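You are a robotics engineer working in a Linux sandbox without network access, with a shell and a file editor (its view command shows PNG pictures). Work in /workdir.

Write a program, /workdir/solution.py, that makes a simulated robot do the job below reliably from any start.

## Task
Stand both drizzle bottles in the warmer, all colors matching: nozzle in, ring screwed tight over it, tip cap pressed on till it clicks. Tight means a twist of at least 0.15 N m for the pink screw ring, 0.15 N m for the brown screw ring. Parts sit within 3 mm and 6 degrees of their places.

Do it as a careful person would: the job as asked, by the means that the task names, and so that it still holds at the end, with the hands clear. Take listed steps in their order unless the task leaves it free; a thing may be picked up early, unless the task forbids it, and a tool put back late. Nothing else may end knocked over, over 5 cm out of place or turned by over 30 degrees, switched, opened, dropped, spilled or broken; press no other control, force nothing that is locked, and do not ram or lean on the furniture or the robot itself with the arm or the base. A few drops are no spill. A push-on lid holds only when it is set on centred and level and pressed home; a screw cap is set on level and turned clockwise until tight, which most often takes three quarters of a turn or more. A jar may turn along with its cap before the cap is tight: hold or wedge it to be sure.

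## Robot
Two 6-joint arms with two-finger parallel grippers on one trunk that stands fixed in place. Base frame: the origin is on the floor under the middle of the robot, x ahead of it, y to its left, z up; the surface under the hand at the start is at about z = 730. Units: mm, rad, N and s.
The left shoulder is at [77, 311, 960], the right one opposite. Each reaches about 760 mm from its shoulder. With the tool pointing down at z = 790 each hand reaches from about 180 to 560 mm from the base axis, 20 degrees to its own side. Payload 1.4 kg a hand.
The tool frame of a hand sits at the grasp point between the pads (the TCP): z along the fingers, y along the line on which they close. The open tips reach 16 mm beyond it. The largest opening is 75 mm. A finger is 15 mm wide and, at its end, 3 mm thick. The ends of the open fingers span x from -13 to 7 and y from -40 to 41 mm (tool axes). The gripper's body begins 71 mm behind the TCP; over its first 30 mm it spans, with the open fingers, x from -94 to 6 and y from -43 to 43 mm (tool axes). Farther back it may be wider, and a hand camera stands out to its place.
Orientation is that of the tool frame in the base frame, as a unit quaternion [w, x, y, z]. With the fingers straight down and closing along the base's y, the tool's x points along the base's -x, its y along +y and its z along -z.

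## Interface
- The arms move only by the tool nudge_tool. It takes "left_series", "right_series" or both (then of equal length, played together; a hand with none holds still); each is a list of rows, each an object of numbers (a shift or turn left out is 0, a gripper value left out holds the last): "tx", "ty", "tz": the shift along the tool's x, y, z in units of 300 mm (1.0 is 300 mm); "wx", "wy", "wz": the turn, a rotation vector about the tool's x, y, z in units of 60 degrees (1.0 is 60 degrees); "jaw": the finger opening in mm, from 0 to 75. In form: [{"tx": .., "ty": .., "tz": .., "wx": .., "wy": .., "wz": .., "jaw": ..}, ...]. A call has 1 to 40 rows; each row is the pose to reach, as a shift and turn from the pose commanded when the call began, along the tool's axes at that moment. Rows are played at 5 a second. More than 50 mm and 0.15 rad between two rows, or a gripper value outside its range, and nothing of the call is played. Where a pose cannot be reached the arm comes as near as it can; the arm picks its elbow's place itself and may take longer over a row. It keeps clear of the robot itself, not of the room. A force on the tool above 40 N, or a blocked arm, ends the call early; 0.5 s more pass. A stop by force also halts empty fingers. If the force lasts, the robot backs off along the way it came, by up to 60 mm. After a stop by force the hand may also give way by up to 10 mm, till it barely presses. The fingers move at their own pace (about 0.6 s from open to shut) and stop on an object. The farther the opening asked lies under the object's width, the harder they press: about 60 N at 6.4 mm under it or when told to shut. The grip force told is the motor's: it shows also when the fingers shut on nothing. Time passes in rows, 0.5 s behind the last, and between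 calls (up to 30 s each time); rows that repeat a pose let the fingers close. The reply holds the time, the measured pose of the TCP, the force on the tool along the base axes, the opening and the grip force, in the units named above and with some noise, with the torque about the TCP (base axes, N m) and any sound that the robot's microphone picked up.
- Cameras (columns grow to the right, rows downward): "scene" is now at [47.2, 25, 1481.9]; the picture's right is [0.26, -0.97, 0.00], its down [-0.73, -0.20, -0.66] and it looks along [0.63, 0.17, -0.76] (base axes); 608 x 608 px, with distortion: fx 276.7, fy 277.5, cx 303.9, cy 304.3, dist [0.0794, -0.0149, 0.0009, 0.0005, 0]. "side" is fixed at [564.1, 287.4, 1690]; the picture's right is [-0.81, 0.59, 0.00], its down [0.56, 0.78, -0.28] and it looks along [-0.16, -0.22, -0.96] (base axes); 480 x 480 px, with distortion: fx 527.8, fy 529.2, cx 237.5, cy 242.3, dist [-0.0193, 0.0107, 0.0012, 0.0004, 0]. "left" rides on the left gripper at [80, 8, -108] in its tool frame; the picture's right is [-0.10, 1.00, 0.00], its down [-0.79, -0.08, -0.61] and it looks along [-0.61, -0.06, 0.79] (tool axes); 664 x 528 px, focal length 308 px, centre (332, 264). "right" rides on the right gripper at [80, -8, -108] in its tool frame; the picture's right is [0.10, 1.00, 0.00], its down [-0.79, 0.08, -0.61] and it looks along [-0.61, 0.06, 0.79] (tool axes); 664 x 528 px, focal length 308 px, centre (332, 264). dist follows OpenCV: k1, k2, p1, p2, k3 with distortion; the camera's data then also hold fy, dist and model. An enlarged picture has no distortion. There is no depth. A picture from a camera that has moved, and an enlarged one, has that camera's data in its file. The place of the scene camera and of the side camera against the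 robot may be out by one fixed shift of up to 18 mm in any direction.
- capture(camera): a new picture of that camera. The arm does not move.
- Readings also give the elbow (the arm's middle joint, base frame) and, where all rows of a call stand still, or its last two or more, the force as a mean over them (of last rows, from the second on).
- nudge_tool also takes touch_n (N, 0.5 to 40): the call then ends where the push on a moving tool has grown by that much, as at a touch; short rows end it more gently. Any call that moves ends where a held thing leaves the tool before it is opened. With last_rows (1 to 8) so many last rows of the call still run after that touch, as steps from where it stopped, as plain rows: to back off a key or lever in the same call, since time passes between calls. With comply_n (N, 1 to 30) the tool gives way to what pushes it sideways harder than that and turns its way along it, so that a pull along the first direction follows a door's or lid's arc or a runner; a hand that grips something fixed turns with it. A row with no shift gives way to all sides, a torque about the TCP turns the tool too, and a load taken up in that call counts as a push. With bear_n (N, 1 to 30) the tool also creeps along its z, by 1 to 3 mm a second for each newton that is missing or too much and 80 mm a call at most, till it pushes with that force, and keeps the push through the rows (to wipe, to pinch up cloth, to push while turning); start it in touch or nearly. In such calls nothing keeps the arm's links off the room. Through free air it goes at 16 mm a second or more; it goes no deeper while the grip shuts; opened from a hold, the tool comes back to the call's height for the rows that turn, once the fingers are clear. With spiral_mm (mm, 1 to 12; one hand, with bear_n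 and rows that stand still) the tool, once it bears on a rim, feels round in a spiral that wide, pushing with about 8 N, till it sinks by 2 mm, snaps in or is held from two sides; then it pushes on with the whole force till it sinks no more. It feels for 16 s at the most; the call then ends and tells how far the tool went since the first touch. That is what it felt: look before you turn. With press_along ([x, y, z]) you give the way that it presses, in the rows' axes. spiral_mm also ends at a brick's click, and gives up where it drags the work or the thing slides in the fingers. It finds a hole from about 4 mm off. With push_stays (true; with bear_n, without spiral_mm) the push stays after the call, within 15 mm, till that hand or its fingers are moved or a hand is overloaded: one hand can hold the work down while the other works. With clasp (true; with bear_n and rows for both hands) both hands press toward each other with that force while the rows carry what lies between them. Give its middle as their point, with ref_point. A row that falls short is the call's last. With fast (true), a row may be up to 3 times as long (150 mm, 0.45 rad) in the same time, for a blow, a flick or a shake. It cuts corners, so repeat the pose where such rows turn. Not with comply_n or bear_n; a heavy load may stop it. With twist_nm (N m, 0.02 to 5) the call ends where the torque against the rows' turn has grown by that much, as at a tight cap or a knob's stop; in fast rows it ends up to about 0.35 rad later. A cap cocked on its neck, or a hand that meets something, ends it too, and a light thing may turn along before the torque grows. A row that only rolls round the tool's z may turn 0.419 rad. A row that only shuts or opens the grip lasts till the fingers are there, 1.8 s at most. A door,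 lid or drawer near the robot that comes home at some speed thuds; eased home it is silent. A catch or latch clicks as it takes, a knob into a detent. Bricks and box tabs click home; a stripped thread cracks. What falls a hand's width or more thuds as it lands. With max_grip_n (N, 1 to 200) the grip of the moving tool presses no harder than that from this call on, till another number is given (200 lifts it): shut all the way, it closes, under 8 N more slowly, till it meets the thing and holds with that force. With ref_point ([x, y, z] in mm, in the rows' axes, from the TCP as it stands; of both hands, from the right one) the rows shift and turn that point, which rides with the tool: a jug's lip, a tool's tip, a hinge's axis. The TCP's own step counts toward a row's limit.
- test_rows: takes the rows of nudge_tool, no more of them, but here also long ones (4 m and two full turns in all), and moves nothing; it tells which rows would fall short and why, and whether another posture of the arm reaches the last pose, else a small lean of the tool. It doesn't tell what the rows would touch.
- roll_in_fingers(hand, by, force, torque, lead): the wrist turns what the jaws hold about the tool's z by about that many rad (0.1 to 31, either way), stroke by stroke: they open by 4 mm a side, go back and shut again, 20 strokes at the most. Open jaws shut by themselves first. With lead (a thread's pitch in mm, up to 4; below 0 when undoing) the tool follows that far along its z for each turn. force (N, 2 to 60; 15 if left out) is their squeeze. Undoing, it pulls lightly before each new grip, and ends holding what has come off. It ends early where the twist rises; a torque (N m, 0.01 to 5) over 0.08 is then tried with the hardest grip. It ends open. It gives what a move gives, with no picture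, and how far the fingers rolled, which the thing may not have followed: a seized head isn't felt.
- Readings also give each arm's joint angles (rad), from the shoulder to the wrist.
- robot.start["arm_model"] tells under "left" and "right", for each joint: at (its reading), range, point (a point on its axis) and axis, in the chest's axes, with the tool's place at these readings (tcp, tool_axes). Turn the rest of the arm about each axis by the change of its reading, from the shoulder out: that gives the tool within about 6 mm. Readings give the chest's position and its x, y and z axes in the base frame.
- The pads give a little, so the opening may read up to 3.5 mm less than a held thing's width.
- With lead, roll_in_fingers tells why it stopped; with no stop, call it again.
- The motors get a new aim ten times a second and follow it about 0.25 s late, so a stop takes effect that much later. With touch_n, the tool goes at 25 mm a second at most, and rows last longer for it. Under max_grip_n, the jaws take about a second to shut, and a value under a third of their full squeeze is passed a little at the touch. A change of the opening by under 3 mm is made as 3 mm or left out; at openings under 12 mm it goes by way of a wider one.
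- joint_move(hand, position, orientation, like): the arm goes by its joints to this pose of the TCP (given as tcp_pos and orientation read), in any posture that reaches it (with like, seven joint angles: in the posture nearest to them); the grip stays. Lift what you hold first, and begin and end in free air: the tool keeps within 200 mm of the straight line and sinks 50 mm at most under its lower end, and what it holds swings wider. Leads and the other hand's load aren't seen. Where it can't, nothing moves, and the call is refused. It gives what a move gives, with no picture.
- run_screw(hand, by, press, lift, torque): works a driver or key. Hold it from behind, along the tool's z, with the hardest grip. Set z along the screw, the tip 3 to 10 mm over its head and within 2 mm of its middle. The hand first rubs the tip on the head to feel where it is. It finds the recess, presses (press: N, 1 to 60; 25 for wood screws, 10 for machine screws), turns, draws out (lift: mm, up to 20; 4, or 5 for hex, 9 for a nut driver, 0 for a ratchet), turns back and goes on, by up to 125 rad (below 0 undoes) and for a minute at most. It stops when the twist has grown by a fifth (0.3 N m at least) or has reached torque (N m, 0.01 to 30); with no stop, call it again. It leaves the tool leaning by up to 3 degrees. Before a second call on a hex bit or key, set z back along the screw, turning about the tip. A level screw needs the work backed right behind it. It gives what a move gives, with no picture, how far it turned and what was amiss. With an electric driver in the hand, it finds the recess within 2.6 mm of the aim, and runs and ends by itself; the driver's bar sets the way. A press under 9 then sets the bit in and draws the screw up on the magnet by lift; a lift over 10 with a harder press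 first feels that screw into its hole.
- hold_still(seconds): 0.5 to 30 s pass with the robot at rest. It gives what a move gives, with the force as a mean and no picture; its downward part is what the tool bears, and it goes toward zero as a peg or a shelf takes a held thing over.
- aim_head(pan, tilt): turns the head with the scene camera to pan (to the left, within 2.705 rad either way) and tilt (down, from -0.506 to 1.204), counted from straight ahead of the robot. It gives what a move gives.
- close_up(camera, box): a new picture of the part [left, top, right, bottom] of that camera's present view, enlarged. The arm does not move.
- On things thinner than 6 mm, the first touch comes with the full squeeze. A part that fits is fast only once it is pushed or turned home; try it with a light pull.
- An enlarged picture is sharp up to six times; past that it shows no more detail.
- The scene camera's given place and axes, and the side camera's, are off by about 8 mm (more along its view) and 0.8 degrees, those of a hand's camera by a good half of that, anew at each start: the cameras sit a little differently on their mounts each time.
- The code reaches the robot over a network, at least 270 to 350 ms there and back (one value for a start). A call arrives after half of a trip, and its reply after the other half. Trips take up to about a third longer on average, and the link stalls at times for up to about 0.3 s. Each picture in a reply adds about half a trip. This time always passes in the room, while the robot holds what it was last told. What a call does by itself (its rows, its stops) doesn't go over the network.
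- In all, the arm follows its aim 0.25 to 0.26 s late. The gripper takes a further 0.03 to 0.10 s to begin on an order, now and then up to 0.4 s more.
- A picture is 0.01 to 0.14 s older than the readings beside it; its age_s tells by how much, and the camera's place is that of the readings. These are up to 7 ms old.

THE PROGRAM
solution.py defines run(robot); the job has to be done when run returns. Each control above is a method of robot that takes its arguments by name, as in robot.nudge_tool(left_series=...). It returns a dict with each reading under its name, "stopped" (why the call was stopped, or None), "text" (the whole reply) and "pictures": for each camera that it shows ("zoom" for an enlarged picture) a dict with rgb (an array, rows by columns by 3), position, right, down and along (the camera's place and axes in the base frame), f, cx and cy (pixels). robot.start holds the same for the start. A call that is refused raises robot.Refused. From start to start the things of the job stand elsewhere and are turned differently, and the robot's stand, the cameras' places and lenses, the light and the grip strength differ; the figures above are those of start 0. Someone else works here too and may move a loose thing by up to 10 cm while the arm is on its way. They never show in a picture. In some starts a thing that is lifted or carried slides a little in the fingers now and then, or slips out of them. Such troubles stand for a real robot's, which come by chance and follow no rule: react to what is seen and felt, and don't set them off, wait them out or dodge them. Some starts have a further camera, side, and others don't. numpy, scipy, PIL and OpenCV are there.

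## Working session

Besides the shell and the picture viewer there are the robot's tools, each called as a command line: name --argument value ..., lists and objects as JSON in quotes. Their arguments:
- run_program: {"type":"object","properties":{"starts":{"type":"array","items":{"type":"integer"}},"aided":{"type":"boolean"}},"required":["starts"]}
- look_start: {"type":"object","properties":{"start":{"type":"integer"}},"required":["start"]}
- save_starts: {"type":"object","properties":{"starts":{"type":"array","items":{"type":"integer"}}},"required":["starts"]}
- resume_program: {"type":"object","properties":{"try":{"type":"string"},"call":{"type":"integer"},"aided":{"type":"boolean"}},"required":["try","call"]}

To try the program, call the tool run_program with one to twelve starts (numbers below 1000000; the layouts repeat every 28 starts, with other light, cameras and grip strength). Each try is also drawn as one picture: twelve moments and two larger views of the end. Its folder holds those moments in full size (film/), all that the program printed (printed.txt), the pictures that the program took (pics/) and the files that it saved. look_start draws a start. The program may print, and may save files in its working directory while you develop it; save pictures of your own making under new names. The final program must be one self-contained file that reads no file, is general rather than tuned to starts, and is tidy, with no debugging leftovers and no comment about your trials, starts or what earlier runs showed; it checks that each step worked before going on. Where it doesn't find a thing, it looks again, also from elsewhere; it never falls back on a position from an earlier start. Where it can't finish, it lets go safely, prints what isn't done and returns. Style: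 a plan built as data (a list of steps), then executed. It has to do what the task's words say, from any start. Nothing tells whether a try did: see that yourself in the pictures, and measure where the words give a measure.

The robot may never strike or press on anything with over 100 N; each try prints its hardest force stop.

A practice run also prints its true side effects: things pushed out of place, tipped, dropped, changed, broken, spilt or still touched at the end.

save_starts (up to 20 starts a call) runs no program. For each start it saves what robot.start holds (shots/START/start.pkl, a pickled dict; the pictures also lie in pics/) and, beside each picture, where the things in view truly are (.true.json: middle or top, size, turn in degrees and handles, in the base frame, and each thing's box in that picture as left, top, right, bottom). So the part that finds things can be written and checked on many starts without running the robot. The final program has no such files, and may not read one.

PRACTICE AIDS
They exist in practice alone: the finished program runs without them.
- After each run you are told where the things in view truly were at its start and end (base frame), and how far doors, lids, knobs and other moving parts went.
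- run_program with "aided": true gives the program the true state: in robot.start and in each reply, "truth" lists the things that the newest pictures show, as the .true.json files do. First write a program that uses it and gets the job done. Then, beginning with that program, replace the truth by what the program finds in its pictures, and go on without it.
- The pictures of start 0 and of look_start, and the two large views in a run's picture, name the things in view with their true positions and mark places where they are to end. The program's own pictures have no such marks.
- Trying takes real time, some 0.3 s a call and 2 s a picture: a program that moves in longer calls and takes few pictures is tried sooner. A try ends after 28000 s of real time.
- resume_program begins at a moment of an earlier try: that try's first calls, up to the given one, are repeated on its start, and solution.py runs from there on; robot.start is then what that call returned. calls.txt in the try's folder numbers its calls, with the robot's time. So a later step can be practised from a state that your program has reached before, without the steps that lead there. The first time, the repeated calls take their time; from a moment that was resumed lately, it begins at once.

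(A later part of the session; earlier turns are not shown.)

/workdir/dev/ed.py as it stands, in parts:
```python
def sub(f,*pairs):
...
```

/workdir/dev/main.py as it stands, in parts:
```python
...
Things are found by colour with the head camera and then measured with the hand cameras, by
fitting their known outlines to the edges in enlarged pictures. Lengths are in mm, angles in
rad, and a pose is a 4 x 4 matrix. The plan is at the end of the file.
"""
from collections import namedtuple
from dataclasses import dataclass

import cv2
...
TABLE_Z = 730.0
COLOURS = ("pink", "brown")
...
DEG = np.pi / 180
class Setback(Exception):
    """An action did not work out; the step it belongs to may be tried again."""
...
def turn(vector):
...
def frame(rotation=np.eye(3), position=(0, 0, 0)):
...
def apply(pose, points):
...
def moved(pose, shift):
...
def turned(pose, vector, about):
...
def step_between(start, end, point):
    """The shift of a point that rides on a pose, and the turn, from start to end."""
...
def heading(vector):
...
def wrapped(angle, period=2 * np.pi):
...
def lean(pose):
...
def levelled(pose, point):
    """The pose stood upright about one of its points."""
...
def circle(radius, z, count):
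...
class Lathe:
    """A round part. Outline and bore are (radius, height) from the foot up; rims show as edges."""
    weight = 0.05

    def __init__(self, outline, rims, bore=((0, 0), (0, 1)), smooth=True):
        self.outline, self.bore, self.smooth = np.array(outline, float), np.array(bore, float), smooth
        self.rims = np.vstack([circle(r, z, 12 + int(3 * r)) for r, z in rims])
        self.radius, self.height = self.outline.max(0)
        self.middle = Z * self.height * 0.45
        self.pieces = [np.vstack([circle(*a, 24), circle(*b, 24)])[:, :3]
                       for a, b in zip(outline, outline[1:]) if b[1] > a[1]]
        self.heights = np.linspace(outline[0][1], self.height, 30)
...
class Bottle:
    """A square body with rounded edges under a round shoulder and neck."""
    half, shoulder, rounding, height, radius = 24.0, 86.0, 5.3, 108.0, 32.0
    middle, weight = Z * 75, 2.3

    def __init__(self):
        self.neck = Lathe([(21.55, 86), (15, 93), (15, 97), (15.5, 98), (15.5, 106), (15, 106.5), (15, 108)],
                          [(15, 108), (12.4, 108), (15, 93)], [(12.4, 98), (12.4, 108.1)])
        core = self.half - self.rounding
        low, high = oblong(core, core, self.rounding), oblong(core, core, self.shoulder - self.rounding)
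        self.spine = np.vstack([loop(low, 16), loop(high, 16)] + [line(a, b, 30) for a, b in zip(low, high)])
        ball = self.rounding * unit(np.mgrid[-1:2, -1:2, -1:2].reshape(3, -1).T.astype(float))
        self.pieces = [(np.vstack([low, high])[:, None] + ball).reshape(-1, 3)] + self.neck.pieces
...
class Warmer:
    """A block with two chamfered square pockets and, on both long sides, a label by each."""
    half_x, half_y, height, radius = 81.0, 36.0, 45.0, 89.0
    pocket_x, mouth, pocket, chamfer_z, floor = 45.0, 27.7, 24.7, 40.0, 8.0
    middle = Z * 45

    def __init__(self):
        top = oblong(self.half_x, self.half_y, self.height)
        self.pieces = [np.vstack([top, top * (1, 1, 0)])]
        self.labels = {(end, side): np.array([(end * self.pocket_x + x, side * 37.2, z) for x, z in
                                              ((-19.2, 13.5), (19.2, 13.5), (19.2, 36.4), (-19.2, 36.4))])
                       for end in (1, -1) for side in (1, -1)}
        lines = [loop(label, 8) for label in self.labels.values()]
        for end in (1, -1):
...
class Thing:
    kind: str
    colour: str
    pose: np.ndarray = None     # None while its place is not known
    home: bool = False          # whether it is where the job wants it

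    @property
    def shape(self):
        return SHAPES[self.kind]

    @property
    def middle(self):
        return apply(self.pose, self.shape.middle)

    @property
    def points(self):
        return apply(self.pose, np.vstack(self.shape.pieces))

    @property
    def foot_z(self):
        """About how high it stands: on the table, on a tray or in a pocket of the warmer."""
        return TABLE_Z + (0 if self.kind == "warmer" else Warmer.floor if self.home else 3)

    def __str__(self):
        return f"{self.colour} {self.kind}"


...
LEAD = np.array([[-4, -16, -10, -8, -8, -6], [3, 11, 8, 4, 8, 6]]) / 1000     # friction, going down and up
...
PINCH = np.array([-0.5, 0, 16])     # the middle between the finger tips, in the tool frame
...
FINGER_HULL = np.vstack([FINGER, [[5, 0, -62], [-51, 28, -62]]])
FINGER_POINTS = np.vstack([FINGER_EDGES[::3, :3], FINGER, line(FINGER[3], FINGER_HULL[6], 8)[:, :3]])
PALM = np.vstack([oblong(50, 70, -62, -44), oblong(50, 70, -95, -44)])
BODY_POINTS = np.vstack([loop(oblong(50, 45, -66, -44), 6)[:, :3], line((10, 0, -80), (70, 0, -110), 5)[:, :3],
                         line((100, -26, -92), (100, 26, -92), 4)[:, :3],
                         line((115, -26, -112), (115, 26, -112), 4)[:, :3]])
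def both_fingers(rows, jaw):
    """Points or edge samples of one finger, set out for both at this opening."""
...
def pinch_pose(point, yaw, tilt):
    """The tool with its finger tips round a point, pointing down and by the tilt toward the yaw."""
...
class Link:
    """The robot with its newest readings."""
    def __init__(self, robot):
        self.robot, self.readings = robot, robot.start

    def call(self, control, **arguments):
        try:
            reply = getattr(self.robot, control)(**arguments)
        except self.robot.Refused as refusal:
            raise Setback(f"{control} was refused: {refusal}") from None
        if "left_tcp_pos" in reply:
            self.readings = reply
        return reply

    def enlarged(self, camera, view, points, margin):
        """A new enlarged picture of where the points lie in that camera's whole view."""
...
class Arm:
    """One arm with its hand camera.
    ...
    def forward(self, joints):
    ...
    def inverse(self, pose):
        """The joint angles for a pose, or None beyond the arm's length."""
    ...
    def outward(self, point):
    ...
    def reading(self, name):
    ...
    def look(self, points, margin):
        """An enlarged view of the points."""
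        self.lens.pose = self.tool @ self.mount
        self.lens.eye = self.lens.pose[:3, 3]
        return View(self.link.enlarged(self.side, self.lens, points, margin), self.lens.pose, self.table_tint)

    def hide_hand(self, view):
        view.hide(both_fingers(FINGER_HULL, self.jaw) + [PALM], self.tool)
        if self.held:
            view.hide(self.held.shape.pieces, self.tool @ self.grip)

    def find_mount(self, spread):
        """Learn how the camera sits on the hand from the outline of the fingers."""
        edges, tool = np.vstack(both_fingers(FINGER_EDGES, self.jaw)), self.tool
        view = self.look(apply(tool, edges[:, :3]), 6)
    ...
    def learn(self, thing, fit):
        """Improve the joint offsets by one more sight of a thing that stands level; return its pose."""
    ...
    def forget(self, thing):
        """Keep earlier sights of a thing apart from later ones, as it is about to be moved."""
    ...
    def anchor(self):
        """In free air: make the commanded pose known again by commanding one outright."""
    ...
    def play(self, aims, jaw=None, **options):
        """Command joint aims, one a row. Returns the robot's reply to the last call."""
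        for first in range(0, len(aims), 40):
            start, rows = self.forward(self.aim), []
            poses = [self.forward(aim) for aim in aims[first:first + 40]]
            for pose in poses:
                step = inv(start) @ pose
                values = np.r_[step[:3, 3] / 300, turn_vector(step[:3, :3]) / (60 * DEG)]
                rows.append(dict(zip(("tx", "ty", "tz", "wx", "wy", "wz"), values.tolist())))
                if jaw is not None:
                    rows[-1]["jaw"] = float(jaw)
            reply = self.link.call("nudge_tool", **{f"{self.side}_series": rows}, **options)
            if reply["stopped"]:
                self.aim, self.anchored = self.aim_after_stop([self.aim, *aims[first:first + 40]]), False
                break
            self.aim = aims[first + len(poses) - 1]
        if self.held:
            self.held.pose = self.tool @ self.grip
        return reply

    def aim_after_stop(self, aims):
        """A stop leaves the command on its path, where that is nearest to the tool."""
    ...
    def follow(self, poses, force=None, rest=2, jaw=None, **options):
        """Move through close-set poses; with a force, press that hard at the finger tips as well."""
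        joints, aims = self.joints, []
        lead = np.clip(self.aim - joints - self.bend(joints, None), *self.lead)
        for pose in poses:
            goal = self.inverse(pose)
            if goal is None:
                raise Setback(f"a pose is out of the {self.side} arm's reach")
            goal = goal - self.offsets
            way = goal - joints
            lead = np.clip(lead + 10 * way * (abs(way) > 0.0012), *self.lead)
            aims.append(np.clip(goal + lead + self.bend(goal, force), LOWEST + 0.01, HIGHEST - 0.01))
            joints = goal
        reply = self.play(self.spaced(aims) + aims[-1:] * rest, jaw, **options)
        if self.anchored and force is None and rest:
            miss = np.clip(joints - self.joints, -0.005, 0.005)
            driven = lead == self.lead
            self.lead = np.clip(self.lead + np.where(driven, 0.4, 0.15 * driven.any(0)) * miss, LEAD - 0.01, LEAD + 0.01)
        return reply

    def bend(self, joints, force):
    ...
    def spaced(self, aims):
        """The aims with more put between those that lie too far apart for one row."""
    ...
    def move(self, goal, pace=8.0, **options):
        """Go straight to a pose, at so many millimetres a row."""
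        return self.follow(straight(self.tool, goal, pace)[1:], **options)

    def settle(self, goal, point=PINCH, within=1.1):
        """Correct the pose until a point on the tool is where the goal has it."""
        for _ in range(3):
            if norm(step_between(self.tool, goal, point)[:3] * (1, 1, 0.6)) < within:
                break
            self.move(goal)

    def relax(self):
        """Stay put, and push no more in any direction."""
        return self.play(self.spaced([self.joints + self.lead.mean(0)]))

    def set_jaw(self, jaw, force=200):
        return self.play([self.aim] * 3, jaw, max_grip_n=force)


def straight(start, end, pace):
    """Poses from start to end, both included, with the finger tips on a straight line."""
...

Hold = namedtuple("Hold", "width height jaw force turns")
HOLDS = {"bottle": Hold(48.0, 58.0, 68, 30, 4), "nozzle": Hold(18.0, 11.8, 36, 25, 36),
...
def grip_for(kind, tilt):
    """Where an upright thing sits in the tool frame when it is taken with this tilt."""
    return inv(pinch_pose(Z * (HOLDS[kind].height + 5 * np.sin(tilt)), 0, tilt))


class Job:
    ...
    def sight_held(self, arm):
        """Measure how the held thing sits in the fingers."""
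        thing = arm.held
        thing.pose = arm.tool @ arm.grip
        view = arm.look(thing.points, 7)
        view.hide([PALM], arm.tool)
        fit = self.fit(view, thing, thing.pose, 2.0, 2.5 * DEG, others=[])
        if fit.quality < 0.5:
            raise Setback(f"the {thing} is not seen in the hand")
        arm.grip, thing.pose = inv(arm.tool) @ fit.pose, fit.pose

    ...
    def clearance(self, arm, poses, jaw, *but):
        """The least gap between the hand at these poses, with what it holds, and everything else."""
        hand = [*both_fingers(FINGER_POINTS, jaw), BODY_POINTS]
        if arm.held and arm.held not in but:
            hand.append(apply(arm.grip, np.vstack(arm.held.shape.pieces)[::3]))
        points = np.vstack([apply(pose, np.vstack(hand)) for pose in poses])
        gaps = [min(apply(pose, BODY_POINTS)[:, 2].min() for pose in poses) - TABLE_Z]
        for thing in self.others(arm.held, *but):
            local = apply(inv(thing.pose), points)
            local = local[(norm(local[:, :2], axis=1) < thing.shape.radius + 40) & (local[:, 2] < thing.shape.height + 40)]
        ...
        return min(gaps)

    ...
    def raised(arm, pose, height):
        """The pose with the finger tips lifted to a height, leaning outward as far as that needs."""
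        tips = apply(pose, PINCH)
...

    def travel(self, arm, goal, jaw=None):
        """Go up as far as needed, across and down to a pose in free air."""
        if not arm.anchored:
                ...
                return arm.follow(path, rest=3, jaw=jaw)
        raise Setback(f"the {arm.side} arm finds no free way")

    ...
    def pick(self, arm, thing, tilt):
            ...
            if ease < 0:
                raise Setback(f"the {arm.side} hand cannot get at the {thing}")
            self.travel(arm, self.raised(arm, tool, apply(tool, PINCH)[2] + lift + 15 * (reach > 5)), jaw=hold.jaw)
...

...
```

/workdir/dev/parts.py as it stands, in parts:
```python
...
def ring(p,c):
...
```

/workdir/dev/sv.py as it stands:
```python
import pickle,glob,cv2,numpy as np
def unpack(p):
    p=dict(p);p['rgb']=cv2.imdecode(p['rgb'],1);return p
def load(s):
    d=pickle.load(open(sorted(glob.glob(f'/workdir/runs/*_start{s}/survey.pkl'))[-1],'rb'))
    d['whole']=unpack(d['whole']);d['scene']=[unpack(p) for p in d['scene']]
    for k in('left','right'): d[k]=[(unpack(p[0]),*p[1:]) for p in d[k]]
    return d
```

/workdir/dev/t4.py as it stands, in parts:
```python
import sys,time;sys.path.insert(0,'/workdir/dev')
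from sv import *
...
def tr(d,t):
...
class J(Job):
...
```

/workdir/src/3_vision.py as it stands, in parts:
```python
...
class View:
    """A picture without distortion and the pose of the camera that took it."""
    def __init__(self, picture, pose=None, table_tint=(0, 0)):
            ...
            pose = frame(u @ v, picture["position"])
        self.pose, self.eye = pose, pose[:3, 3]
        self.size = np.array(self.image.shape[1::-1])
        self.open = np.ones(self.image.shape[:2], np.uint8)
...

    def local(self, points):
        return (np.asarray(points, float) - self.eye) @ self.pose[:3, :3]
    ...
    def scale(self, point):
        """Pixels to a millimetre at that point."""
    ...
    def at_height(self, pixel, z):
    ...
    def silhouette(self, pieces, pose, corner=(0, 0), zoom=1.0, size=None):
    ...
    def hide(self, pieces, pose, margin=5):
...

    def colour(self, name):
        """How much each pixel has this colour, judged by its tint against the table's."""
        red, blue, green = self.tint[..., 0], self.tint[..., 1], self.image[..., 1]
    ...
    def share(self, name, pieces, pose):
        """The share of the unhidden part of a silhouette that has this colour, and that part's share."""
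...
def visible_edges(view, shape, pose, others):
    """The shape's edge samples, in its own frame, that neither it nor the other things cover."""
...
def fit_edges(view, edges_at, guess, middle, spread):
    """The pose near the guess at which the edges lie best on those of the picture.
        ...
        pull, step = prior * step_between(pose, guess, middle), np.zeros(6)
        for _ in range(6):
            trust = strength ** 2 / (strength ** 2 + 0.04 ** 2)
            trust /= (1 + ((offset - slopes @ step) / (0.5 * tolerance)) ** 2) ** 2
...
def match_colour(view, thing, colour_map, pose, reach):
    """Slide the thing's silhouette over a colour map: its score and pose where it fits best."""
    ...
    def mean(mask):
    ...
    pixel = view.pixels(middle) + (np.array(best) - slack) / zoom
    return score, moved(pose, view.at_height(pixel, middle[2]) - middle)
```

```bash
cd /workdir && cp src/5_job.py dev/5_job_old.py && python3 - <<'EOF'
import sys;sys.path.insert(0,'dev')
from ed import sub
sub('1_geometry.py','from collections import namedtuple\n','from collections import namedtuple\nfrom copy import copy\n')
sub('2_shapes.py','''    weight = 0.05
''','''    weight, yaws = 0.05, [0.0]
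''','''    middle, weight = Z * 75, 2.3
''','''    middle, weight, yaws = Z * 75, 2.3, np.arange(0, 90, 22.5) * DEG
''','''    middle = Z * 45
''','''    middle, yaws = Z * 45, np.arange(0, 180, 15) * DEG
''','''    home: bool = False          # whether it is where the job wants it
''','''    seated: bool = False        # it is on its place in the warmer or on its bottle
    done: bool = False          # and it is made fast there
''','Warmer.floor if self.home else 3)','Warmer.floor if self.seated else 3)')
sub('3_vision.py','''    def colour(self, name):
''','''    def without(self, colours):
        """This view with whatever has one of these colours hidden."""
        view = copy(self)
        coloured = np.uint8(sum(map(self.colour, colours)) > 0.5)
        view.open = self.open & (1 - cv2.dilate(coloured, np.ones((3, 3), np.uint8)))
        return view

    def colour(self, name):
''','''    return score, moved(pose, view.at_height(pixel, middle[2]) - middle)
''','''    return score, moved(pose, view.at_height(pixel, middle[2]) - middle)


def fit_thing(view, thing, guess, shift, tilt, yaw, others=()):
    """Fit a thing's edges near a guess that may be out by about this shift, tilt and yaw."""
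    spread = [shift] * 3 + [tilt, tilt, 1e-4 if isinstance(thing.shape, Lathe) else yaw]
    return fit_edges(view, lambda pose: visible_edges(view, thing.shape, pose, others),
                     guess, thing.shape.middle, spread)


def spot(view, thing, doubt):
    """Look all over a view, whose level is in this doubt, for a standing thing: its pose or None."""
    shape, colour_map = thing.shape, view.colour(thing.colour)
    in_frame, view = view, view.without(colour for colour in COLOURS if colour != thing.colour)
    trials, tried, found = [], [], []
    for cell in np.ndindex(3, 3):
        middle = view.at_height((np.array(cell) + 0.5) * view.size / 3, thing.foot_z + shape.middle[2])
        reach = view.size.max() / 5 / view.scale(middle)
        trials += [match_colour(view, thing, colour_map, frame(turn(Z * yaw), middle - shape.middle), reach)
                   for yaw in shape.yaws]
    for score, guess in sorted(trials, key=lambda trial: -trial[0]):
        if score < 0.3 or len(tried) == 4:
            break
        if any(norm(guess[:3, 3] - place) < 20 for place in tried):
            continue
        tried.append(guess[:3, 3])
        score, guess = max((match_colour(view, thing, colour_map, guess @ frame(turn(Z * yaw * DEG)), 15)
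                            for yaw in (-7, 0, 7)), key=lambda trial: trial[0])
        pixels = in_frame.pixels(apply(guess, np.vstack(shape.pieces)))
        if score > 0.5 and (pixels > -10).all() and (pixels < view.size + 10).all():
            fit = fit_thing(view, thing, guess, 3 + 100 * doubt, doubt, 6 * DEG)
            if fit.quality > 0.6 and fit.count > 40 and score + fit.quality > 1.38:
                middle = view.at_height(view.pixels(apply(fit.pose, shape.middle)), thing.foot_z + shape.middle[2])
                found.append((score + fit.quality, frame(turn(Z * heading(fit.pose[:3, 0])), middle - shape.middle)))
    return max(found, key=lambda trial: trial[0])[1] if found else None


def label_order(view, warmer):
    """1 if the view shows the pink label at the warmer's +x end, -1 if at the other, 0 if unclear."""
    side = 1 if apply(inv(warmer.pose), view.eye)[1] > 0 else -1
    blues = []
    for end in (1, -1):
        label = warmer.shape.labels[end, side]
        mask = (view.silhouette([0.3 * label.mean(0) + 0.7 * label], warmer.pose) & view.open) > 0
        if mask.sum() < 150 or np.median(view.tint[mask, 0]) < 0.12:
            return 0
        blues.append(np.median(view.tint[mask, 1]))
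    return int(np.sign(blues[0] - blues[1])) if abs(blues[0] - blues[1]) > 0.1 else 0
''')
sub('4_arm.py','''        self.robot, self.readings = robot, robot.start
''','''        self.robot, self.readings = robot, robot.start
        self.sounds = ""
''','''        if "left_tcp_pos" in reply:
''','''        self.sounds += str(reply.get("heard") or "")
        if "left_tcp_pos" in reply:
''','''        return View(self.link.enlarged(self.side, self.lens, points, margin), self.lens.pose, self.table_tint)

    def hide_hand(self, view):
        view.hide(both_fingers(FINGER_HULL, self.jaw) + [PALM], self.tool)
        if self.held:
            view.hide(self.held.shape.pieces, self.tool @ self.grip)
''','''        return View(self.link.enlarged(self.side, self.lens, points, margin), self.lens.pose, self.table_tint)

    def look_past_hand(self, points, margin):
        """The same with the hand, and what it holds, hidden."""
        view = self.look(points, margin)
        view.hide(both_fingers(FINGER_HULL, self.jaw) + [PALM], self.tool)
        if self.held:
            view.hide(self.held.shape.pieces, self.tool @ self.grip)
        return view
''','''    @property
    def push(self):
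        """The force with which the tool presses down."""
        return self.reading("mean force" if f"{self.side}_mean force" in self.link.readings else "ft_force")[2]
''','''    @property
    def twist(self):
        """The torque with which the tool turns clockwise, seen from above."""
        return self.reading("moment")[2]
''','''        """Command joint aims, one a row. Returns the robot's reply to the last call."""
''','''        """Command joint aims, one a row. True if a twist, asked for in the options, ended them."""
''','''            reply = self.link.call("nudge_tool", **{f"{self.side}_series": rows}, **options)
            if reply["stopped"]:
                self.aim, self.anchored = self.aim_after_stop([self.aim, *aims[first:first + 40]]), False
                break
            self.aim = aims[first + len(poses) - 1]
        if self.held:
            self.held.pose = self.tool @ self.grip
        return reply
''','''            stopped = self.link.call("nudge_tool", **{f"{self.side}_series": rows}, **options)["stopped"]
            if stopped:
                at_tool = "now the measured" in stopped
                self.aim = self.joints if at_tool else self.aim_after_stop([self.aim, *aims[first:first + 40]])
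                self.anchored = False
                break
            self.aim = aims[first + len(poses) - 1]
        twisted = bool(stopped) and "twist_nm" in options and "torque" in stopped
        if self.held:
            if stopped and not twisted:
                self.link.call("hold_still", seconds=1.5)
            self.held.pose = self.tool @ self.grip
            if self.jaw < 4:
                thing, self.held = self.held, None
                thing.pose = frame(position=np.r_[thing.middle[:2], TABLE_Z]) if not thing.seated else thing.pose
                raise Setback(f"the {thing} has slipped out of the fingers")
        if stopped and not twisted:
            raise Setback(f"the {self.side} arm was {stopped}")
        return twisted
''','''        reply = self.play(self.spaced(aims) + aims[-1:] * rest, jaw, **options)
''','''        twisted = self.play(self.spaced(aims) + aims[-1:] * rest, jaw, **options)
''','''np.where(driven, 0.4, 0.15 * driven.any(0)) * miss, LEAD - 0.01, LEAD + 0.01)
        return reply
''','''np.where(driven, 0.3, 0.1 * driven.any(0)) * miss, LEAD - 0.012, LEAD + 0.012)
        return twisted
''','''        return self.follow(straight(self.tool, goal, pace)[1:], **options)
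''','''        self.follow(straight(self.tool, goal, pace)[1:], **options)
''','''within=1.1):''','''within=1.3):''','''        for _ in range(3):
            if norm(step_between(self.tool, goal, point)[:3] * (1, 1, 0.6)) < within:''','''        for _ in range(6):
            if norm(step_between(self.tool, goal, point)[:3] * (1, 1, 0.5)) < within:''',
'''        return self.play(self.spaced([self.joints + self.lead.mean(0)]))''','''        self.play(self.spaced([self.joints + self.lead.mean(0)]))''',
'''        return self.play([self.aim] * 3, jaw, max_grip_n=force)''','''        self.play([self.aim] * 3, jaw, max_grip_n=force)''')
EOF
cat > src/5_job.py <<'EOF'
# ---------------------------------------------------------------------------- the job

# How each kind of part is taken: its width and the height of the finger tips on it, the opening
# for going over it, the grip force, and in how many turns about its axis it can be taken.
Hold = namedtuple("Hold", "width height jaw force turns")
HOLDS = {"bottle": Hold(48.0, 58.0, 68, 35, 4), "nozzle": Hold(18.0, 11.8, 36, 25, 36),
         "ring": Hold(39.0, 2.2, 54, 45, 36), "cap": Hold(19.0, 5.0, 36, 35, 36)}

# How each kind goes on: the kind under it and the rise from that one's foot to its own. Then, as
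# heights over that seat: from where it is aimed, where it is lined up, and where it comes to rest
# before it is made fast.
Seat = namedtuple("Seat", "base rise hover entry rest")
SEATS = {"bottle": Seat("warmer", Warmer.floor, 64, 44, 0.0), "nozzle": Seat("bottle", 100.9, 36, 13, 0.0),
         "ring": Seat("nozzle", -3.35, 62, 20, 8.5), "cap": Seat("ring", 29.9, 42, 22, 1.5)}

TILTS = np.arange(10, 46, 5) * DEG
TILES = [(x, y) for x in (500, 340, 650) for y in (150, -130, 420, 10, 285, -270)]
SPARE_PLACES = [(335, -10), (330, 60), (330, -80), (285, 10), (330, 130), (330, 200), (330, -150)]
TWIST = 0.28        # N m, with room to spare over the 0.15 that counts as tight


def grip_for(kind, tilt):
    """Where an upright thing sits in the tool frame when it is taken with this tilt."""
    return inv(pinch_pose(Z * (HOLDS[kind].height + 5 * np.sin(tilt)), 0, tilt))


class Job:
    def __init__(self, robot):
        self.link = Link(robot)
        self.arms = self.left, self.right = Arm(self.link, "left"), Arm(self.link, "right")
        self.warmer = Thing("warmer", "cream")
        self.parts = {(kind, colour): Thing(kind, colour) for kind in HOLDS for colour in COLOURS}
        self.things = [self.warmer, *self.parts.values()]

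    def others(self, *but):
        return [thing for thing in self.things if thing.pose is not None and thing not in but]

    def loose(self):
        return [part for part in self.parts.values() if not part.seated and part not in (self.left.held, self.right.held)]

    def base(self, part):
        return self.parts.get((SEATS[part.kind].base, part.colour), self.warmer)

    def seat(self, part):
        """Where the part belongs, going by what is under it."""
        base, end = self.base(part), 1 if part.colour == "pink" else -1
        across = end * Warmer.pocket_x if base is self.warmer else 0
        return levelled(base.pose, Z * 8) @ frame(position=(across, 0, SEATS[part.kind].rise))

    # ---- finding things

    def views_from_above(self):
        """Views that cover the table: first from the head, then from the hands."""
        for arm in self.arms:
            self.park(arm)
        self.link.call("aim_head", pan=0.2, tilt=1.0)
        whole = View(self.link.call("capture", camera="scene")["pictures"]["scene"])
        table = whole.pixels(np.mgrid[300:700:20, -200:300:20, TABLE_Z:TABLE_Z + 1].reshape(3, -1).T)
        tint = np.median(whole.tint[tuple(np.clip(table, 0, whole.size - 1)[:, ::-1].astype(int).T)], axis=0)
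        for x, y in TILES:
            yield View(self.link.enlarged("scene", whole, np.array([(x, y, TABLE_Z)]), 165), None, tint), DEG
        for x, y in TILES[:12]:
            arm, point = self.left if y > 50 else self.right, np.array([x, y, TABLE_Z])
            self.view_from(arm, point)
            yield arm.look_past_hand(point[None], 150), arm.level_doubt
            self.park(arm)

    def survey(self, wanted):
        """Search the table until these things are found, noting other loose things on the way."""
        for thing in wanted:
            thing.pose = None
        for view, doubt in self.views_from_above():
            for thing in self.things:
                if thing.pose is None:
                    thing.pose = spot(view, thing, doubt)
            if all(thing.pose is not None for thing in wanted):
                return
        raise Setback("not found: " + ", ".join(str(thing) for thing in wanted if thing.pose is None))

    def locate(self, arm, thing):
        """Find and measure a standing thing, and those around it, with a hand camera."""
        for askew in (0.0, 0.6, -0.6):
            if thing.pose is None or askew < 0:
                self.survey([thing])
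            self.view_from(arm, thing.middle, askew)
            view = arm.look_past_hand(thing.middle[None], 150)
            pose = spot(view, thing, arm.level_doubt)
            if pose is None:
                continue
            thing.pose = pose
            if self.sight(arm, thing):
                view.place(arm.tool @ arm.mount)
                for other in self.loose():
                    pose = None if other is thing else spot(view, other, arm.level_doubt)
                    other.pose = other.pose if pose is None else pose
                return
        raise Setback(f"the {thing} is not seen from the {self.side_of(arm)}")

    @staticmethod
    def side_of(arm):
        return f"{arm.side} hand"

    def sight(self, arm, thing):
        """Measure a thing near its known place; return the view, or None if it is not there."""
        view, doubt = arm.look_past_hand(thing.points, 8), arm.level_doubt
        stands = thing.pose[2, 3] < TABLE_Z + 25
        tilt = doubt if stands else 2 * DEG
        fit = fit_thing(view, thing, thing.pose, 2 + 100 * doubt, tilt, doubt + DEG, self.others(thing, arm.held))
        if fit.quality < 0.52 or fit.count < 40:
            return None
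        thing.pose = levelled(arm.learn(thing, fit), thing.shape.middle) if stands else fit.pose
        return view

    def sight_held(self, arm):
        """Measure how the held thing sits in the fingers, where it may have slid."""
        thing, fits = arm.held, []
        thing.pose = arm.tool @ arm.grip
        view = arm.look(thing.points, 12)
        view.hide([PALM], arm.tool)
        for shift, tilt in ((2, 2.5), (5, 8), (9, 15)):
            fits.append(fit_thing(view, thing, thing.pose, shift, tilt * DEG, 2.5 * DEG))
            if fits[-1].quality > 0.65:
                break
        fit = max(fits, key=lambda fit: fit.quality)
        if fit.quality < 0.4:
            raise Setback(f"the {thing} is not seen in the hand")
        arm.grip, thing.pose = inv(arm.tool) @ fit.pose, fit.pose

    def find_warmer(self):
        """Measure the warmer and read which pocket takes which colour."""
        arm, warmer = self.left, self.warmer
        self.locate(arm, warmer)
        square = wrapped(heading(warmer.pose[:3, 1]) - arm.outward(warmer.middle), np.pi)
        nearest = np.copysign(np.clip(abs(square), 0.5, 1.1), square)
        for askew in (nearest, -nearest, square / 2):
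            self.view_from(arm, warmer.middle, askew)
            view = self.sight(arm, warmer)
            order = label_order(view, warmer) if view else 0
            if order:
                arm.forget(warmer)
                warmer.pose = warmer.pose @ np.diag([order, order, 1, 1])
                for part in self.parts.values():
                    part.pose = self.seat(part) if part.seated else part.pose
                warmer.done = True
                return
        raise Setback("the labels on the warmer cannot be read")

    # ---- choosing poses and paths

    def clearance(self, arm, poses, jaw, *but):
        """The least gap between the hand at these poses, with what it holds, and everything else."""
        hand = [*both_fingers(FINGER_POINTS, jaw), BODY_POINTS]
        if arm.held and arm.held not in but:
            hand.append(apply(arm.grip, np.vstack(arm.held.shape.pieces)[::3]))
        points = np.vstack([apply(pose, np.vstack(hand)) for pose in poses])
        gaps = [min(apply(pose, BODY_POINTS)[:, 2].min() for pose in poses) - TABLE_Z - 12]
        for thing in self.others(arm.held, *but):
            local, shape = apply(inv(thing.pose), points), thing.shape
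            local = local[(norm(local[:, :2], axis=1) < shape.radius + 40) & (local[:, 2] < shape.height + 40)]
            gaps += [shape.gap(local).min()] if len(local) else []
        return min(gaps)

    def stack(self, part):
        """The part and the others of its colour that are seated."""
        return [part] + [other for other in self.parts.values() if other.seated and other.colour == part.colour]

    def ease(self, arm, tool, part, lift):
        """How comfortably the hand handles a part at a pose and comes down to it; below zero if it cannot."""
        margin = min(arm.margin(tool), arm.margin(moved(tool, Z * lift)))
        if margin < 0.05:
            return -1.0
        near = [other for other in self.stack(part) if other is part or norm(other.middle - tool[:3, 3]) < 75]
        gap = self.clearance(arm, [tool], HOLDS[part.kind].jaw, *near)
        if gap < 3:
            return -1.0
        askew = abs(wrapped(heading(-tool[:3, 0]) - arm.outward(tool[:3, 3])))
        return 3 + min(margin, 0.2) * 5 + min(gap, 18) / 10 - 0.5 * askew - 0.7 * abs(lean(tool) - 160 * DEG)

    def best_tool(self, arm, part, pose, grip, lift=25):
        """The ease and the tool pose that is easiest for having the part at this pose in this grip."""
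        turns = HOLDS[part.kind].turns
        tools = [pose @ frame(turn(Z * 2 * np.pi * k / turns)) @ inv(grip) for k in range(turns)]
        return max(((self.ease(arm, tool, part, lift), tool) for tool in tools), key=lambda option: option[0])

    def best_grip(self, arm, part, goal, lift):
        """The ease and the grip that is easiest for taking the part from where it is to a goal."""
        grips = [grip_for(part.kind, tilt) for tilt in TILTS]
        return max(((min(self.best_tool(arm, part, part.pose, grip)[0],
                         self.best_tool(arm, part, goal, grip, lift)[0]), grip) for grip in grips),
                   key=lambda option: option[0])

    @staticmethod
    def raised(arm, pose, height):
        """The pose with the finger tips lifted to a height, leaning outward as far as that needs."""
        tips = apply(pose, PINCH)
        pose, tips = moved(pose, Z * max(height - tips[2], 0)), np.r_[tips[:2], max(height, tips[2])]
        across = np.cross(turn(Z * arm.outward(tips))[:, 0], Z)
        leaning = (turned(pose, across * extra * DEG, tips) for extra in range(0, 40, 2))
        return next((option for option in leaning if arm.margin(option) > 0.05), None)

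    def travel(self, arm, goal, jaw=None):
        """Go up as far as needed, across and down to a pose in free air."""
        if goal is None:
            raise Setback(f"a place is out of the {arm.side} arm's reach")
        if not arm.anchored:
            arm.anchor()
        start = arm.tool
        lowest = max(apply(pose, PINCH)[2] for pose in (start, goal))
        for height in lowest + np.arange(0, 240, 12):
            up, over = self.raised(arm, start, height), self.raised(arm, goal, height)
            if up is None or over is None:
                continue
            first, last = arm.inverse(up), arm.inverse(over)
            shares = (1 - np.cos(np.linspace(0, np.pi, 2 + len(straight(up, over, 26))))) / 2
            across = [arm.forward(first + (last - first) * share) for share in shares]
            if self.clearance(arm, across, max(arm.jaw, jaw or 0)) > 18:
                path = straight(start, up, 20)[1:-1] + across + straight(over, goal, 15)[1:]
                arm.follow(path, rest=3, jaw=jaw)
                return
        raise Setback(f"the {arm.side} arm finds no free way")

    def park(self, arm):
        point = arm.base * (1, 1, 0) + (190, 40 + 60 * arm.sign, 965)
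        if norm(apply(arm.tool, PINCH) - point) > 25:
            self.travel(arm, pinch_pose(point, arm.outward(point), 0))

    def view_from(self, arm, point, askew=0.0):
        """Bring the hand camera where it has that point and its surroundings in free view."""
        self.park(self.right if arm is self.left else self.left)
        yaw = arm.outward(point) + askew
        pose = pinch_pose(np.r_[point[:2], TABLE_Z] - 95 * turn(Z * yaw)[:, 0], yaw, 20 * DEG)
        options = (self.raised(arm, pose, TABLE_Z + height) for height in range(175, 300, 15))
        free = (option for option in options if option is not None and self.clearance(arm, [option], 75) > 30)
        self.travel(arm, next(free, None), jaw=None if arm.held else 75)

    # ---- handling

    def pick(self, arm, part, grip):
        hold = HOLDS[part.kind]
        ease, tool = self.best_tool(arm, part, part.pose, grip)
        if ease < 0:
            raise Setback(f"the {arm.side} hand cannot get at the {part}")
        on_part = inv(part.pose) @ tool
        self.travel(arm, self.raised(arm, tool, part.pose[2, 3] + max(part.shape.height, 45) + 28), jaw=hold.jaw)
        for height in (25, 4):
            self.follow_part(arm, part, on_part, height)
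        self.follow_part(arm, part, on_part, 0)
        arm.settle(part.pose @ on_part)
        self.grasp(arm, part, part.pose)
        part.seated = False
        arm.move(moved(arm.tool, Z * 20), pace=5)
        self.sight_held(arm)

    def follow_part(self, arm, part, on_part, height):
        """Look at the part again and bring the open hand to this height over its grip."""
        before = part.pose
        if not self.sight(arm, part):
            raise Setback(f"the {part} is not where it was")
        if height < 10 and norm(step_between(before, part.pose, part.shape.middle)[:2]) > 6:
            raise Setback(f"the {part} has shifted")
        if height:
            arm.move(moved(part.pose @ on_part, Z * height), pace=6, touch_n=10)

    def grasp(self, arm, part, pose):
        hold = HOLDS[part.kind]
        arm.set_jaw(0, hold.force)
        if abs(arm.jaw - hold.width) > 4.5:
            arm.set_jaw(hold.jaw)
            raise Setback(f"the fingers missed the {part}")
        for each in self.arms:
            each.forget(part)
        arm.held, arm.grip = part, inv(arm.tool) @ pose

    def release(self, arm):
        arm.relax()
        part, arm.held = arm.held, None
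        arm.set_jaw(HOLDS[part.kind].jaw)

    def withdraw(self, arm):
        """Rise straight up until the hand, and what it holds, is over all that is near."""
        tips = apply(arm.tool, PINCH)
        tops = [thing.points[:, 2].max() for thing in self.others(arm.held) if norm((thing.middle - tips)[:2]) < 60]
        hang = tips[2] - arm.held.points[:, 2].min() if arm.held else 0
        for height, pace in ((tips[2] + 20, 6), (max(tops + [TABLE_Z + 45]) + hang + 22, 10)):
            pose = self.raised(arm, arm.tool, height)
            if pose is not None and height > apply(arm.tool, PINCH)[2]:
                arm.move(pose, pace)

    def aligned(self, arm, seat, height):
        """The tool pose nearest to the present one that has the held thing this high over a seat."""
        now = levelled(arm.tool @ arm.grip, 0 * Z)
        yaw = heading((inv(seat) @ now)[:3, 0])
        if arm.held.kind == "bottle":
            yaw -= wrapped(yaw, np.pi / 2)
        return seat @ frame(turn(Z * yaw), Z * height) @ inv(arm.grip)

    def lower(self, arm, seat, start, end):
        """Take the held thing down by steps until it bears on something; return its height over the seat."""
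        for height in np.linspace(start, end, int((start - end) / 7) + 2)[1:]:
            arm.move(self.aligned(arm, seat, height), pace=4)
            reached = arm.held.pose[2, 3] - seat[2, 3]
            if reached - height > 5:
                break
        return reached

    def spare_place(self, part):
        """The places on the table, in reach of both arms, that nothing known is near."""
        places = [frame(position=(x, y, TABLE_Z)) for x, y in SPARE_PLACES]
        return [place for place in places
                if all(thing.shape.gap(apply(inv(thing.pose), place[None, :3, 3]))[0] > 70 for thing in self.others(part))]

    def set_down(self, arm):
        """Stand the held thing on a bare part of the table."""
        part = arm.held
        for place in self.spare_place(part):
            ease, tool = self.best_tool(arm, part, place, arm.grip, 45)
            if ease < 0:
                continue
            self.park(self.right if arm is self.left else self.left)
            self.travel(arm, moved(tool, Z * 45))
            disc = circle(part.shape.radius + 18, 0, 24)[:, :3]
            if arm.look_past_hand(apply(place, disc), 5).share("table", [disc], place)[0] < 0.93:
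                continue
            self.sight_held(arm)
            arm.move(self.aligned(arm, place, 12))
            if abs(self.lower(arm, place, 12, -22)) > 12:
                raise Setback(f"the {part} does not come to stand on the table")
            self.release(arm)
            self.withdraw(arm)
            return
        raise Setback(f"there is no free place for the {part}")

    def fetch(self, part):
        """Get the part into the left hand; the right one passes on what lies too far off."""
        hover = SEATS[part.kind].hover
        if self.left.held is part:
            return
        if self.left.held:
            self.set_down(self.left)
        if not self.right.held:
            if part.pose is None:
                self.survey([part])
            if self.best_grip(self.left, part, self.seat(part), hover)[0] < 4.6 and part.pose[1, 3] < 150:
                self.locate(self.right, part)
                places = self.spare_place(part) or [part.pose]
                self.pick(self.right, part, self.best_grip(self.right, part, places[0], 45)[1])
        if self.right.held:
            self.set_down(self.right)
        if part.pose[2, 3] < TABLE_Z + 25:
            self.locate(self.left, part)
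        self.pick(self.left, part, self.best_grip(self.left, part, self.seat(part), hover)[1])

    def aim_at_seat(self, arm, part):
        """Hold the part over its seat and measure both."""
        base, hover = self.base(part), SEATS[part.kind].hover
        for _ in range(3):
            ease, tool = self.best_tool(arm, part, self.seat(part), arm.grip, hover)
            if ease < 0:
                self.set_down(arm)
                raise Setback(f"the {part} cannot be brought to its place in this grip")
            self.travel(arm, moved(tool, Z * hover))
            self.sight_held(arm)
            if self.sight(arm, base):
                return
            self.find_warmer()
        raise Setback(f"the {base} is not seen from above")

    def put_on(self, part):
        """Fetch a part and bring it down on its seat. It stays in the fingers."""
        arm, (_, _, hover, entry, rest) = self.left, SEATS[part.kind]
        self.fetch(part)
        self.aim_at_seat(arm, part)
        for attempt in range(8):
            seat = moved(self.seat(part), min(attempt // 2, 1.2) * turn(Z * 2.4 * attempt)[:, 0])
            for height in ((hover - 10, entry) if attempt % 4 == 0 else (entry,)):
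                arm.move(self.aligned(arm, seat, height), pace=5)
                arm.settle(self.aligned(arm, seat, height), arm.grip[:3, 3], 1.1 if height == entry else 2.5)
            if self.lower(arm, seat, entry, rest - 5) < rest + 3.5:
                part.seated = True
                return
            arm.move(moved(arm.tool, Z * 4), pace=4)
            if attempt % 4 == 3:
                arm.move(self.aligned(arm, seat, hover), pace=6)
                self.aim_at_seat(arm, part)
        raise Setback(f"the {part} does not go onto its seat")

    def check_seat(self, part):
        """Let go of a part, and see that it sits on its seat."""
        arm, base = self.left, self.base(part)
        if arm.held:
            self.release(arm)
        part.pose = self.seat(part) if part.kind != "bottle" else levelled(part.pose, 0 * Z)
        self.withdraw(arm)
        self.sight(arm, base)
        if not self.sight(arm, part):
            part.seated, part.pose = False, frame(position=np.r_[part.middle[:2], TABLE_Z])
            raise Setback(f"the {part} is not seen on its seat")
        off = apply(inv(self.seat(part)), part.pose[:3, 3])
        if norm(off[:2]) > 5 or abs(off[2]) > 4 or lean(part.pose) > 6 * DEG:
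            part.seated = False
            raise Setback(f"the {part} sits {norm(off):.0f} mm and {lean(part.pose) / DEG:.0f} degrees off")
        part.done = True

    # ---- screwing

    def sweep(self, arm, ring, tool):
        """Tool poses that turn clockwise round the ring from this one on, as far as there is room."""
        poses, axis = [], ring.pose[:3, 3]
        for angle in np.arange(0, 171, 3) * DEG:
            pose = turned(tool, -Z * angle, axis)
            askew = wrapped(heading(-pose[:3, 0]) - arm.outward(axis))
            if askew < -88 * DEG or arm.margin(pose) < 0.08 or self.clearance(arm, [pose], 54, *self.stack(ring)) < 7:
                break
            poses.append(pose)
        return poses

    def longest_stroke(self, arm, ring):
        """The tool's pose, relative to the ring's foot, from which it can turn the ring farthest."""
        foot = ring.pose[:3, 3]
        tools = [frame(turn(Z * (arm.outward(foot) + askew * DEG)), foot) @ inv(grip_for("ring", tilt * DEG))
                 for tilt in (25, 18, 32, 40) for askew in (84, 66, 48, 30, 10)]
        return moved(max(tools, key=lambda tool: len(self.sweep(arm, ring, tool))), -foot)

    def regrip(self, arm, ring, on_ring):
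        """With open fingers, swing back round the ring and take hold of it again."""
        goal = moved(on_ring, ring.pose[:3, 3])
        if norm(step_between(arm.tool, goal, PINCH)[:3]) > 12:
            self.travel(arm, moved(goal, Z * 60), jaw=HOLDS["ring"].jaw)
            arm.move(goal, pace=6, touch_n=10)
        else:
            if not arm.anchored:
                arm.anchor()
            arm.move(goal, pace=25)
        if not self.sight(arm, ring):
            raise Setback(f"the {ring} is not seen between the fingers")
        ring.pose = levelled(ring.pose, Z * 8)
        arm.settle(moved(on_ring, ring.pose[:3, 3]), within=1.8)
        self.grasp(arm, ring, ring.pose)

    def bears_twist(self, arm, ring, drag):
        """Turn on a little at a time until the ring holds against the full twist."""
        start, axis = arm.tool, ring.pose[:3, 3]
        for angle in range(3, 18, 2):
            arm.follow([turned(start, -Z * angle * DEG, axis)], force=-2 * Z, rest=4)
            if arm.twist - drag > TWIST:
                self.link.call("hold_still", seconds=0.5)
                if arm.twist - drag > TWIST - 0.05:
                    return True
        return False

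    def tighten(self, ring):
        """Turn the ring stroke by stroke until it is tight."""
        arm, drags = self.left, []
        on_ring = self.longest_stroke(arm, ring)
        for _ in range(20):
            if not arm.held:
                self.regrip(arm, ring, on_ring)
            poses = self.sweep(arm, ring, arm.tool)[1:]
            if poses and arm.follow(poses, force=-2 * Z, twist_nm=0.15):
                if self.bears_twist(arm, ring, np.median(drags or [0.05])):
                    return
            elif poses:
                drags.append(arm.twist)
            self.release(arm)
        raise Setback(f"the {ring} does not get tight")

    # ---- the steps

    def get_ready(self):
        for arm in self.arms:
            arm.find_mount(5)
            self.park(arm)
            arm.set_jaw(36)
            arm.find_mount(1.5)

    def look_round(self):
        self.survey(self.things)

    def insert(self, part):
        self.put_on(part)
        self.check_seat(part)

    def screw_on(self, ring):
        if not ring.seated:
            self.put_on(ring)
        self.tighten(ring)
        self.check_seat(ring)

    def press_on(self, cap):
        arm = self.left
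        self.link.sounds = ""
        self.put_on(cap)
        start = arm.tool
        for force in (8, 12, 16, 20, 25, 30, 35):
            if "snap" in self.link.sounds or "click" in self.link.sounds:
                arm.follow([start], force=-3 * Z)
                return self.check_seat(cap)
            arm.follow([start], force=-force * Z, rest=3)
        cap.seated = False
        arm.follow([start])
        raise Setback(f"the {cap} does not click")

    def clear_hands(self):
        for arm in self.arms:
            if arm.held:
                self.set_down(arm)
            self.park(arm)

    def back_off(self):
        """After a setback: let go of what is seated, and rise clear."""
        for arm in self.arms:
            if arm.held and arm.held.seated:
                self.release(arm)
            elif not arm.held and arm.jaw < 30:
                arm.set_jaw(54)
            if apply(arm.tool, PINCH)[2] < 930:
                self.withdraw(arm)

    def pocket_order(self):
        """The colours, with that of the pocket farther from the left arm first."""
        return sorted(COLOURS, key=lambda colour: -norm(self.seat(self.parts["bottle", colour])[:3, 3] - self.left.base))


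# ---------------------------------------------------------------------------- the plan

Step = namedtuple("Step", "words action kind pocket", defaults=(None, None))
FAR, NEAR = 0, 1
PLAN = [
    Step("get the arms ready", Job.get_ready),
    Step("find the warmer and all parts", Job.look_round),
    Step("read the labels on the warmer", Job.find_warmer),
    Step("stand the {} in its pocket", Job.insert, "bottle", FAR),
    Step("stand the {} in its pocket", Job.insert, "bottle", NEAR),
    Step("put the {} in its bottle", Job.insert, "nozzle", FAR),
    Step("put the {} in its bottle", Job.insert, "nozzle", NEAR),
    Step("screw the {} tight", Job.screw_on, "ring", FAR),
    Step("screw the {} tight", Job.screw_on, "ring", NEAR),
    Step("press the {} on", Job.press_on, "cap", FAR),
    Step("press the {} on", Job.press_on, "cap", NEAR),
    Step("take the hands clear", Job.clear_hands),
]
ATTEMPTS = 6


def carry_out(job, words, action, *parts):
    """Do one step, trying again after setbacks. True if it got done."""
    for _ in range(ATTEMPTS):
        try:
            action(job, *parts)
            return True
        except Setback as setback:
            print(f"Setback ({words}): {setback}")
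        try:
            job.back_off()
        except Setback as setback:
            print(f"Setback (backing off): {setback}")
    return False


def run(robot):
    job, colours, undone = Job(robot), None, []
    for words, action, kind, pocket in PLAN:
        if kind is None:
            done = carry_out(job, words, action)
        elif job.warmer.done:
            colours = colours or job.pocket_order()
            part = job.parts[kind, colours[pocket]]
            words = words.format(part)
            done = job.base(part).done and carry_out(job, words, action, part)
        else:
            words, done = words.format(kind), False
        if not done:
            undone.append(words)
    print("Not done: " + "; ".join(undone) if undone else "All done.")
EOF
python3 - <<'EOF'
import sys;sys.path.insert(0,'/workdir/dev')
from ed import sub
sub('3_vision.py','''        self.pose, self.eye = pose, pose[:3, 3]
        self.size''','''        self.place(pose)
        self.size''','''    def local(self, points):''','''    def place(self, pose):
        self.pose, self.eye = pose, pose[:3, 3]

    def local(self, points):''')
sub('4_arm.py','''        self.lens.pose = self.tool @ self.mount
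        self.lens.eye = self.lens.pose[:3, 3]
''','''        self.lens.place(self.tool @ self.mount)
''')
sub('5_job.py','''        raise Setback(f"the {thing} is not seen from the {self.side_of(arm)}")

    @staticmethod
    def side_of(arm):
        return f"{arm.side} hand"
''','''        raise Setback(f"the {thing} is not seen from the {arm.side} hand")
''')
EOF
python3 dev/build.py && cat > dev/t6.py <<'EOF'
import sys,time;sys.path.insert(0,'/workdir/dev')
from sv import *
import main as m
from main import *
from t4 import tr,J
np.set_printoptions(precision=0,suppress=True,linewidth=200)
for s in map(int,sys.argv[1:]):
    d=load(s);w=View(d['whole']);g=np.mgrid[300:700:20,-200:300:20,730:731].reshape(3,-1).T
    tint=np.median(w.tint[tuple(w.pixels(g)[:,::-1].astype(int).T)],0)
    views=[('s%d'%i,View(p,None,tint),1*DEG) for i,p in enumerate(d['scene'])]
    for k in('left','right'):
        for i,(p,pose,t,tool) in enumerate(d[k]):
            v=View(p,pose,t);v.hide(both_fingers(FINGER_HULL,75)+[PALM],tool);views.append((k[0]+str(i),v,3.5*DEG))
    job=J();out=[];t0=time.time()
    for name,v,doubt in views:
        o=''
        for t in job.things:
            p=spot(v,t,doubt)
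            if p is not None:
                x=tr(d,t);e=norm(p[:2,3]-x['centre'][:2]);o+=' '+(t.kind[0].upper() if t.colour=='pink' else t.kind[0])+'%.0f'%e
                if t.kind=='warmer':
                    t.pose=p;lo=label_order(v,t);o+='(%s)'%('?' if not lo else '%.0f'%np.degrees(wrapped(heading(lo*p[:3,0])-x['yaw']*DEG)))
        if o: out.append(name+':'+o)
    print(s,'%.0fs'%(time.time()-t0),' | '.join(out))
EOF
(OMP_NUM_THREADS=1 python3 dev/t6.py 1 2 3 4 5 6 & OMP_NUM_THREADS=1 python3 dev/t6.py 7 8 9 10 11 12; wait) 2>&1 | tail -15
```

```text
7 9s s0: w15(-180) B16 N16 | s1: N16 n16 R16 r16 C16 c16 | s2: B16 b16 | s3: w15(-180) | s4: n16 r16 | l0: B19 b21 | l1: w17(179) N28 n30 r25 C35 c40 | r0: N42 n31 R27 r36 C39 c34
8 8s s0: w19(-180) N20 r19 | s1: N20 n20 R21 r19 C22 c23 | s2: B18 b20 | s4: n20 R21 r19 | l0: B28 b21 | l1: w20(?) n64 R79 r51 | r0: N21 n14 R11 r17 C16 c12
9 9s s0: w11(?) | s1: N11 n12 R13 r11 C11 c12 | s2: B10 b10 | s4: n12 R13 c12 | l0: B27 b25 | l1: w29(-180) r57 C77 | r0: w24(?) N30 n22 R21 r25 C28 c26
10 8s s0: w26(?) | s1: N22 n20 R20 r22 C21 c20 | s2: B31 b32 | l0: B10 b13 | l1: w10(?) n17 r14 C19 c22 | r0: N6 n5 R4 r5 c5
11 8s s0: w24(180) B22 | s1: N25 n25 R25 r24 C25 c25 | s2: B22 b22 | s4: n25 R25 | l0: B19 b16 | l1: w18(178) B20 n30 r26 C31 c37 | r0: N28 n22 R20 r25 C26 c23
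12 8s s0: w3(-180) | s1: N4 n5 R6 r4 C5 c5 | s2: B3 b4 | s4: n5 R6 r4 | l0: B33 b37 | l1: w30(-179) r47 C64 c72 | r0: N37 n28 R25 r32 C32 c28
1 9s s0: w14(-180) B12 N17 r17 | s1: N17 n17 R19 r17 C18 c18 | s2: B12 b11 | s4: n17 R19 r17 | l0: B5 b6 | l1: w3(178) N9 n12 r9 C11 c14 | r0: N26 n20 R17 r22 C24 c22
2 8s s0: w21(-180) N22 r21 | s1: N22 n21 R22 r21 C22 c23 | s2: B20 b20 | s4: n21 R22 | l0: B8 b11 | l1: n18 r15 C20 c23 | r0: N19 n13 R11 r16 C17 c15
3 8s s0: w19(?) | s1: N22 n24 R25 r23 C23 c23 | s2: B19 b18 | s4: R25 | l0: B23 b29 | l1: w23(?) N29 n23 r22 C31 c34 | r0: N11 n10 R9 r13 C10 c7
4 8s s0: w12(?) | s1: N10 n11 R10 r11 C11 c10 | s2: B13 b15 | s4: n12 R11 r11 | l0: B12 b14 | l1: w14(176) N24 r22 C29 | r0: N5 n7 R10 r5 C8 c11
5 9s s0: w18(179) N16 r16 | s1: N16 n16 R15 r16 C16 c15 | s2: B22 b25 | s4: n16 R15 r16 | l0: B11 b7 | l1: w10(?) n25 r21 C27 c32 | r0: N8 n5 R9 r4 C10 c12
6 9s s0: w22(?) N23 r23 | s1: N23 n23 R24 r23 C23 c23 | s2: B22 b23 | s4: n23 R24 r23 | l0: B12 b14 | l1: w12(178) N18 r16 C21 c26 | r0: N22 n16 R14 r19 C19 c16
```

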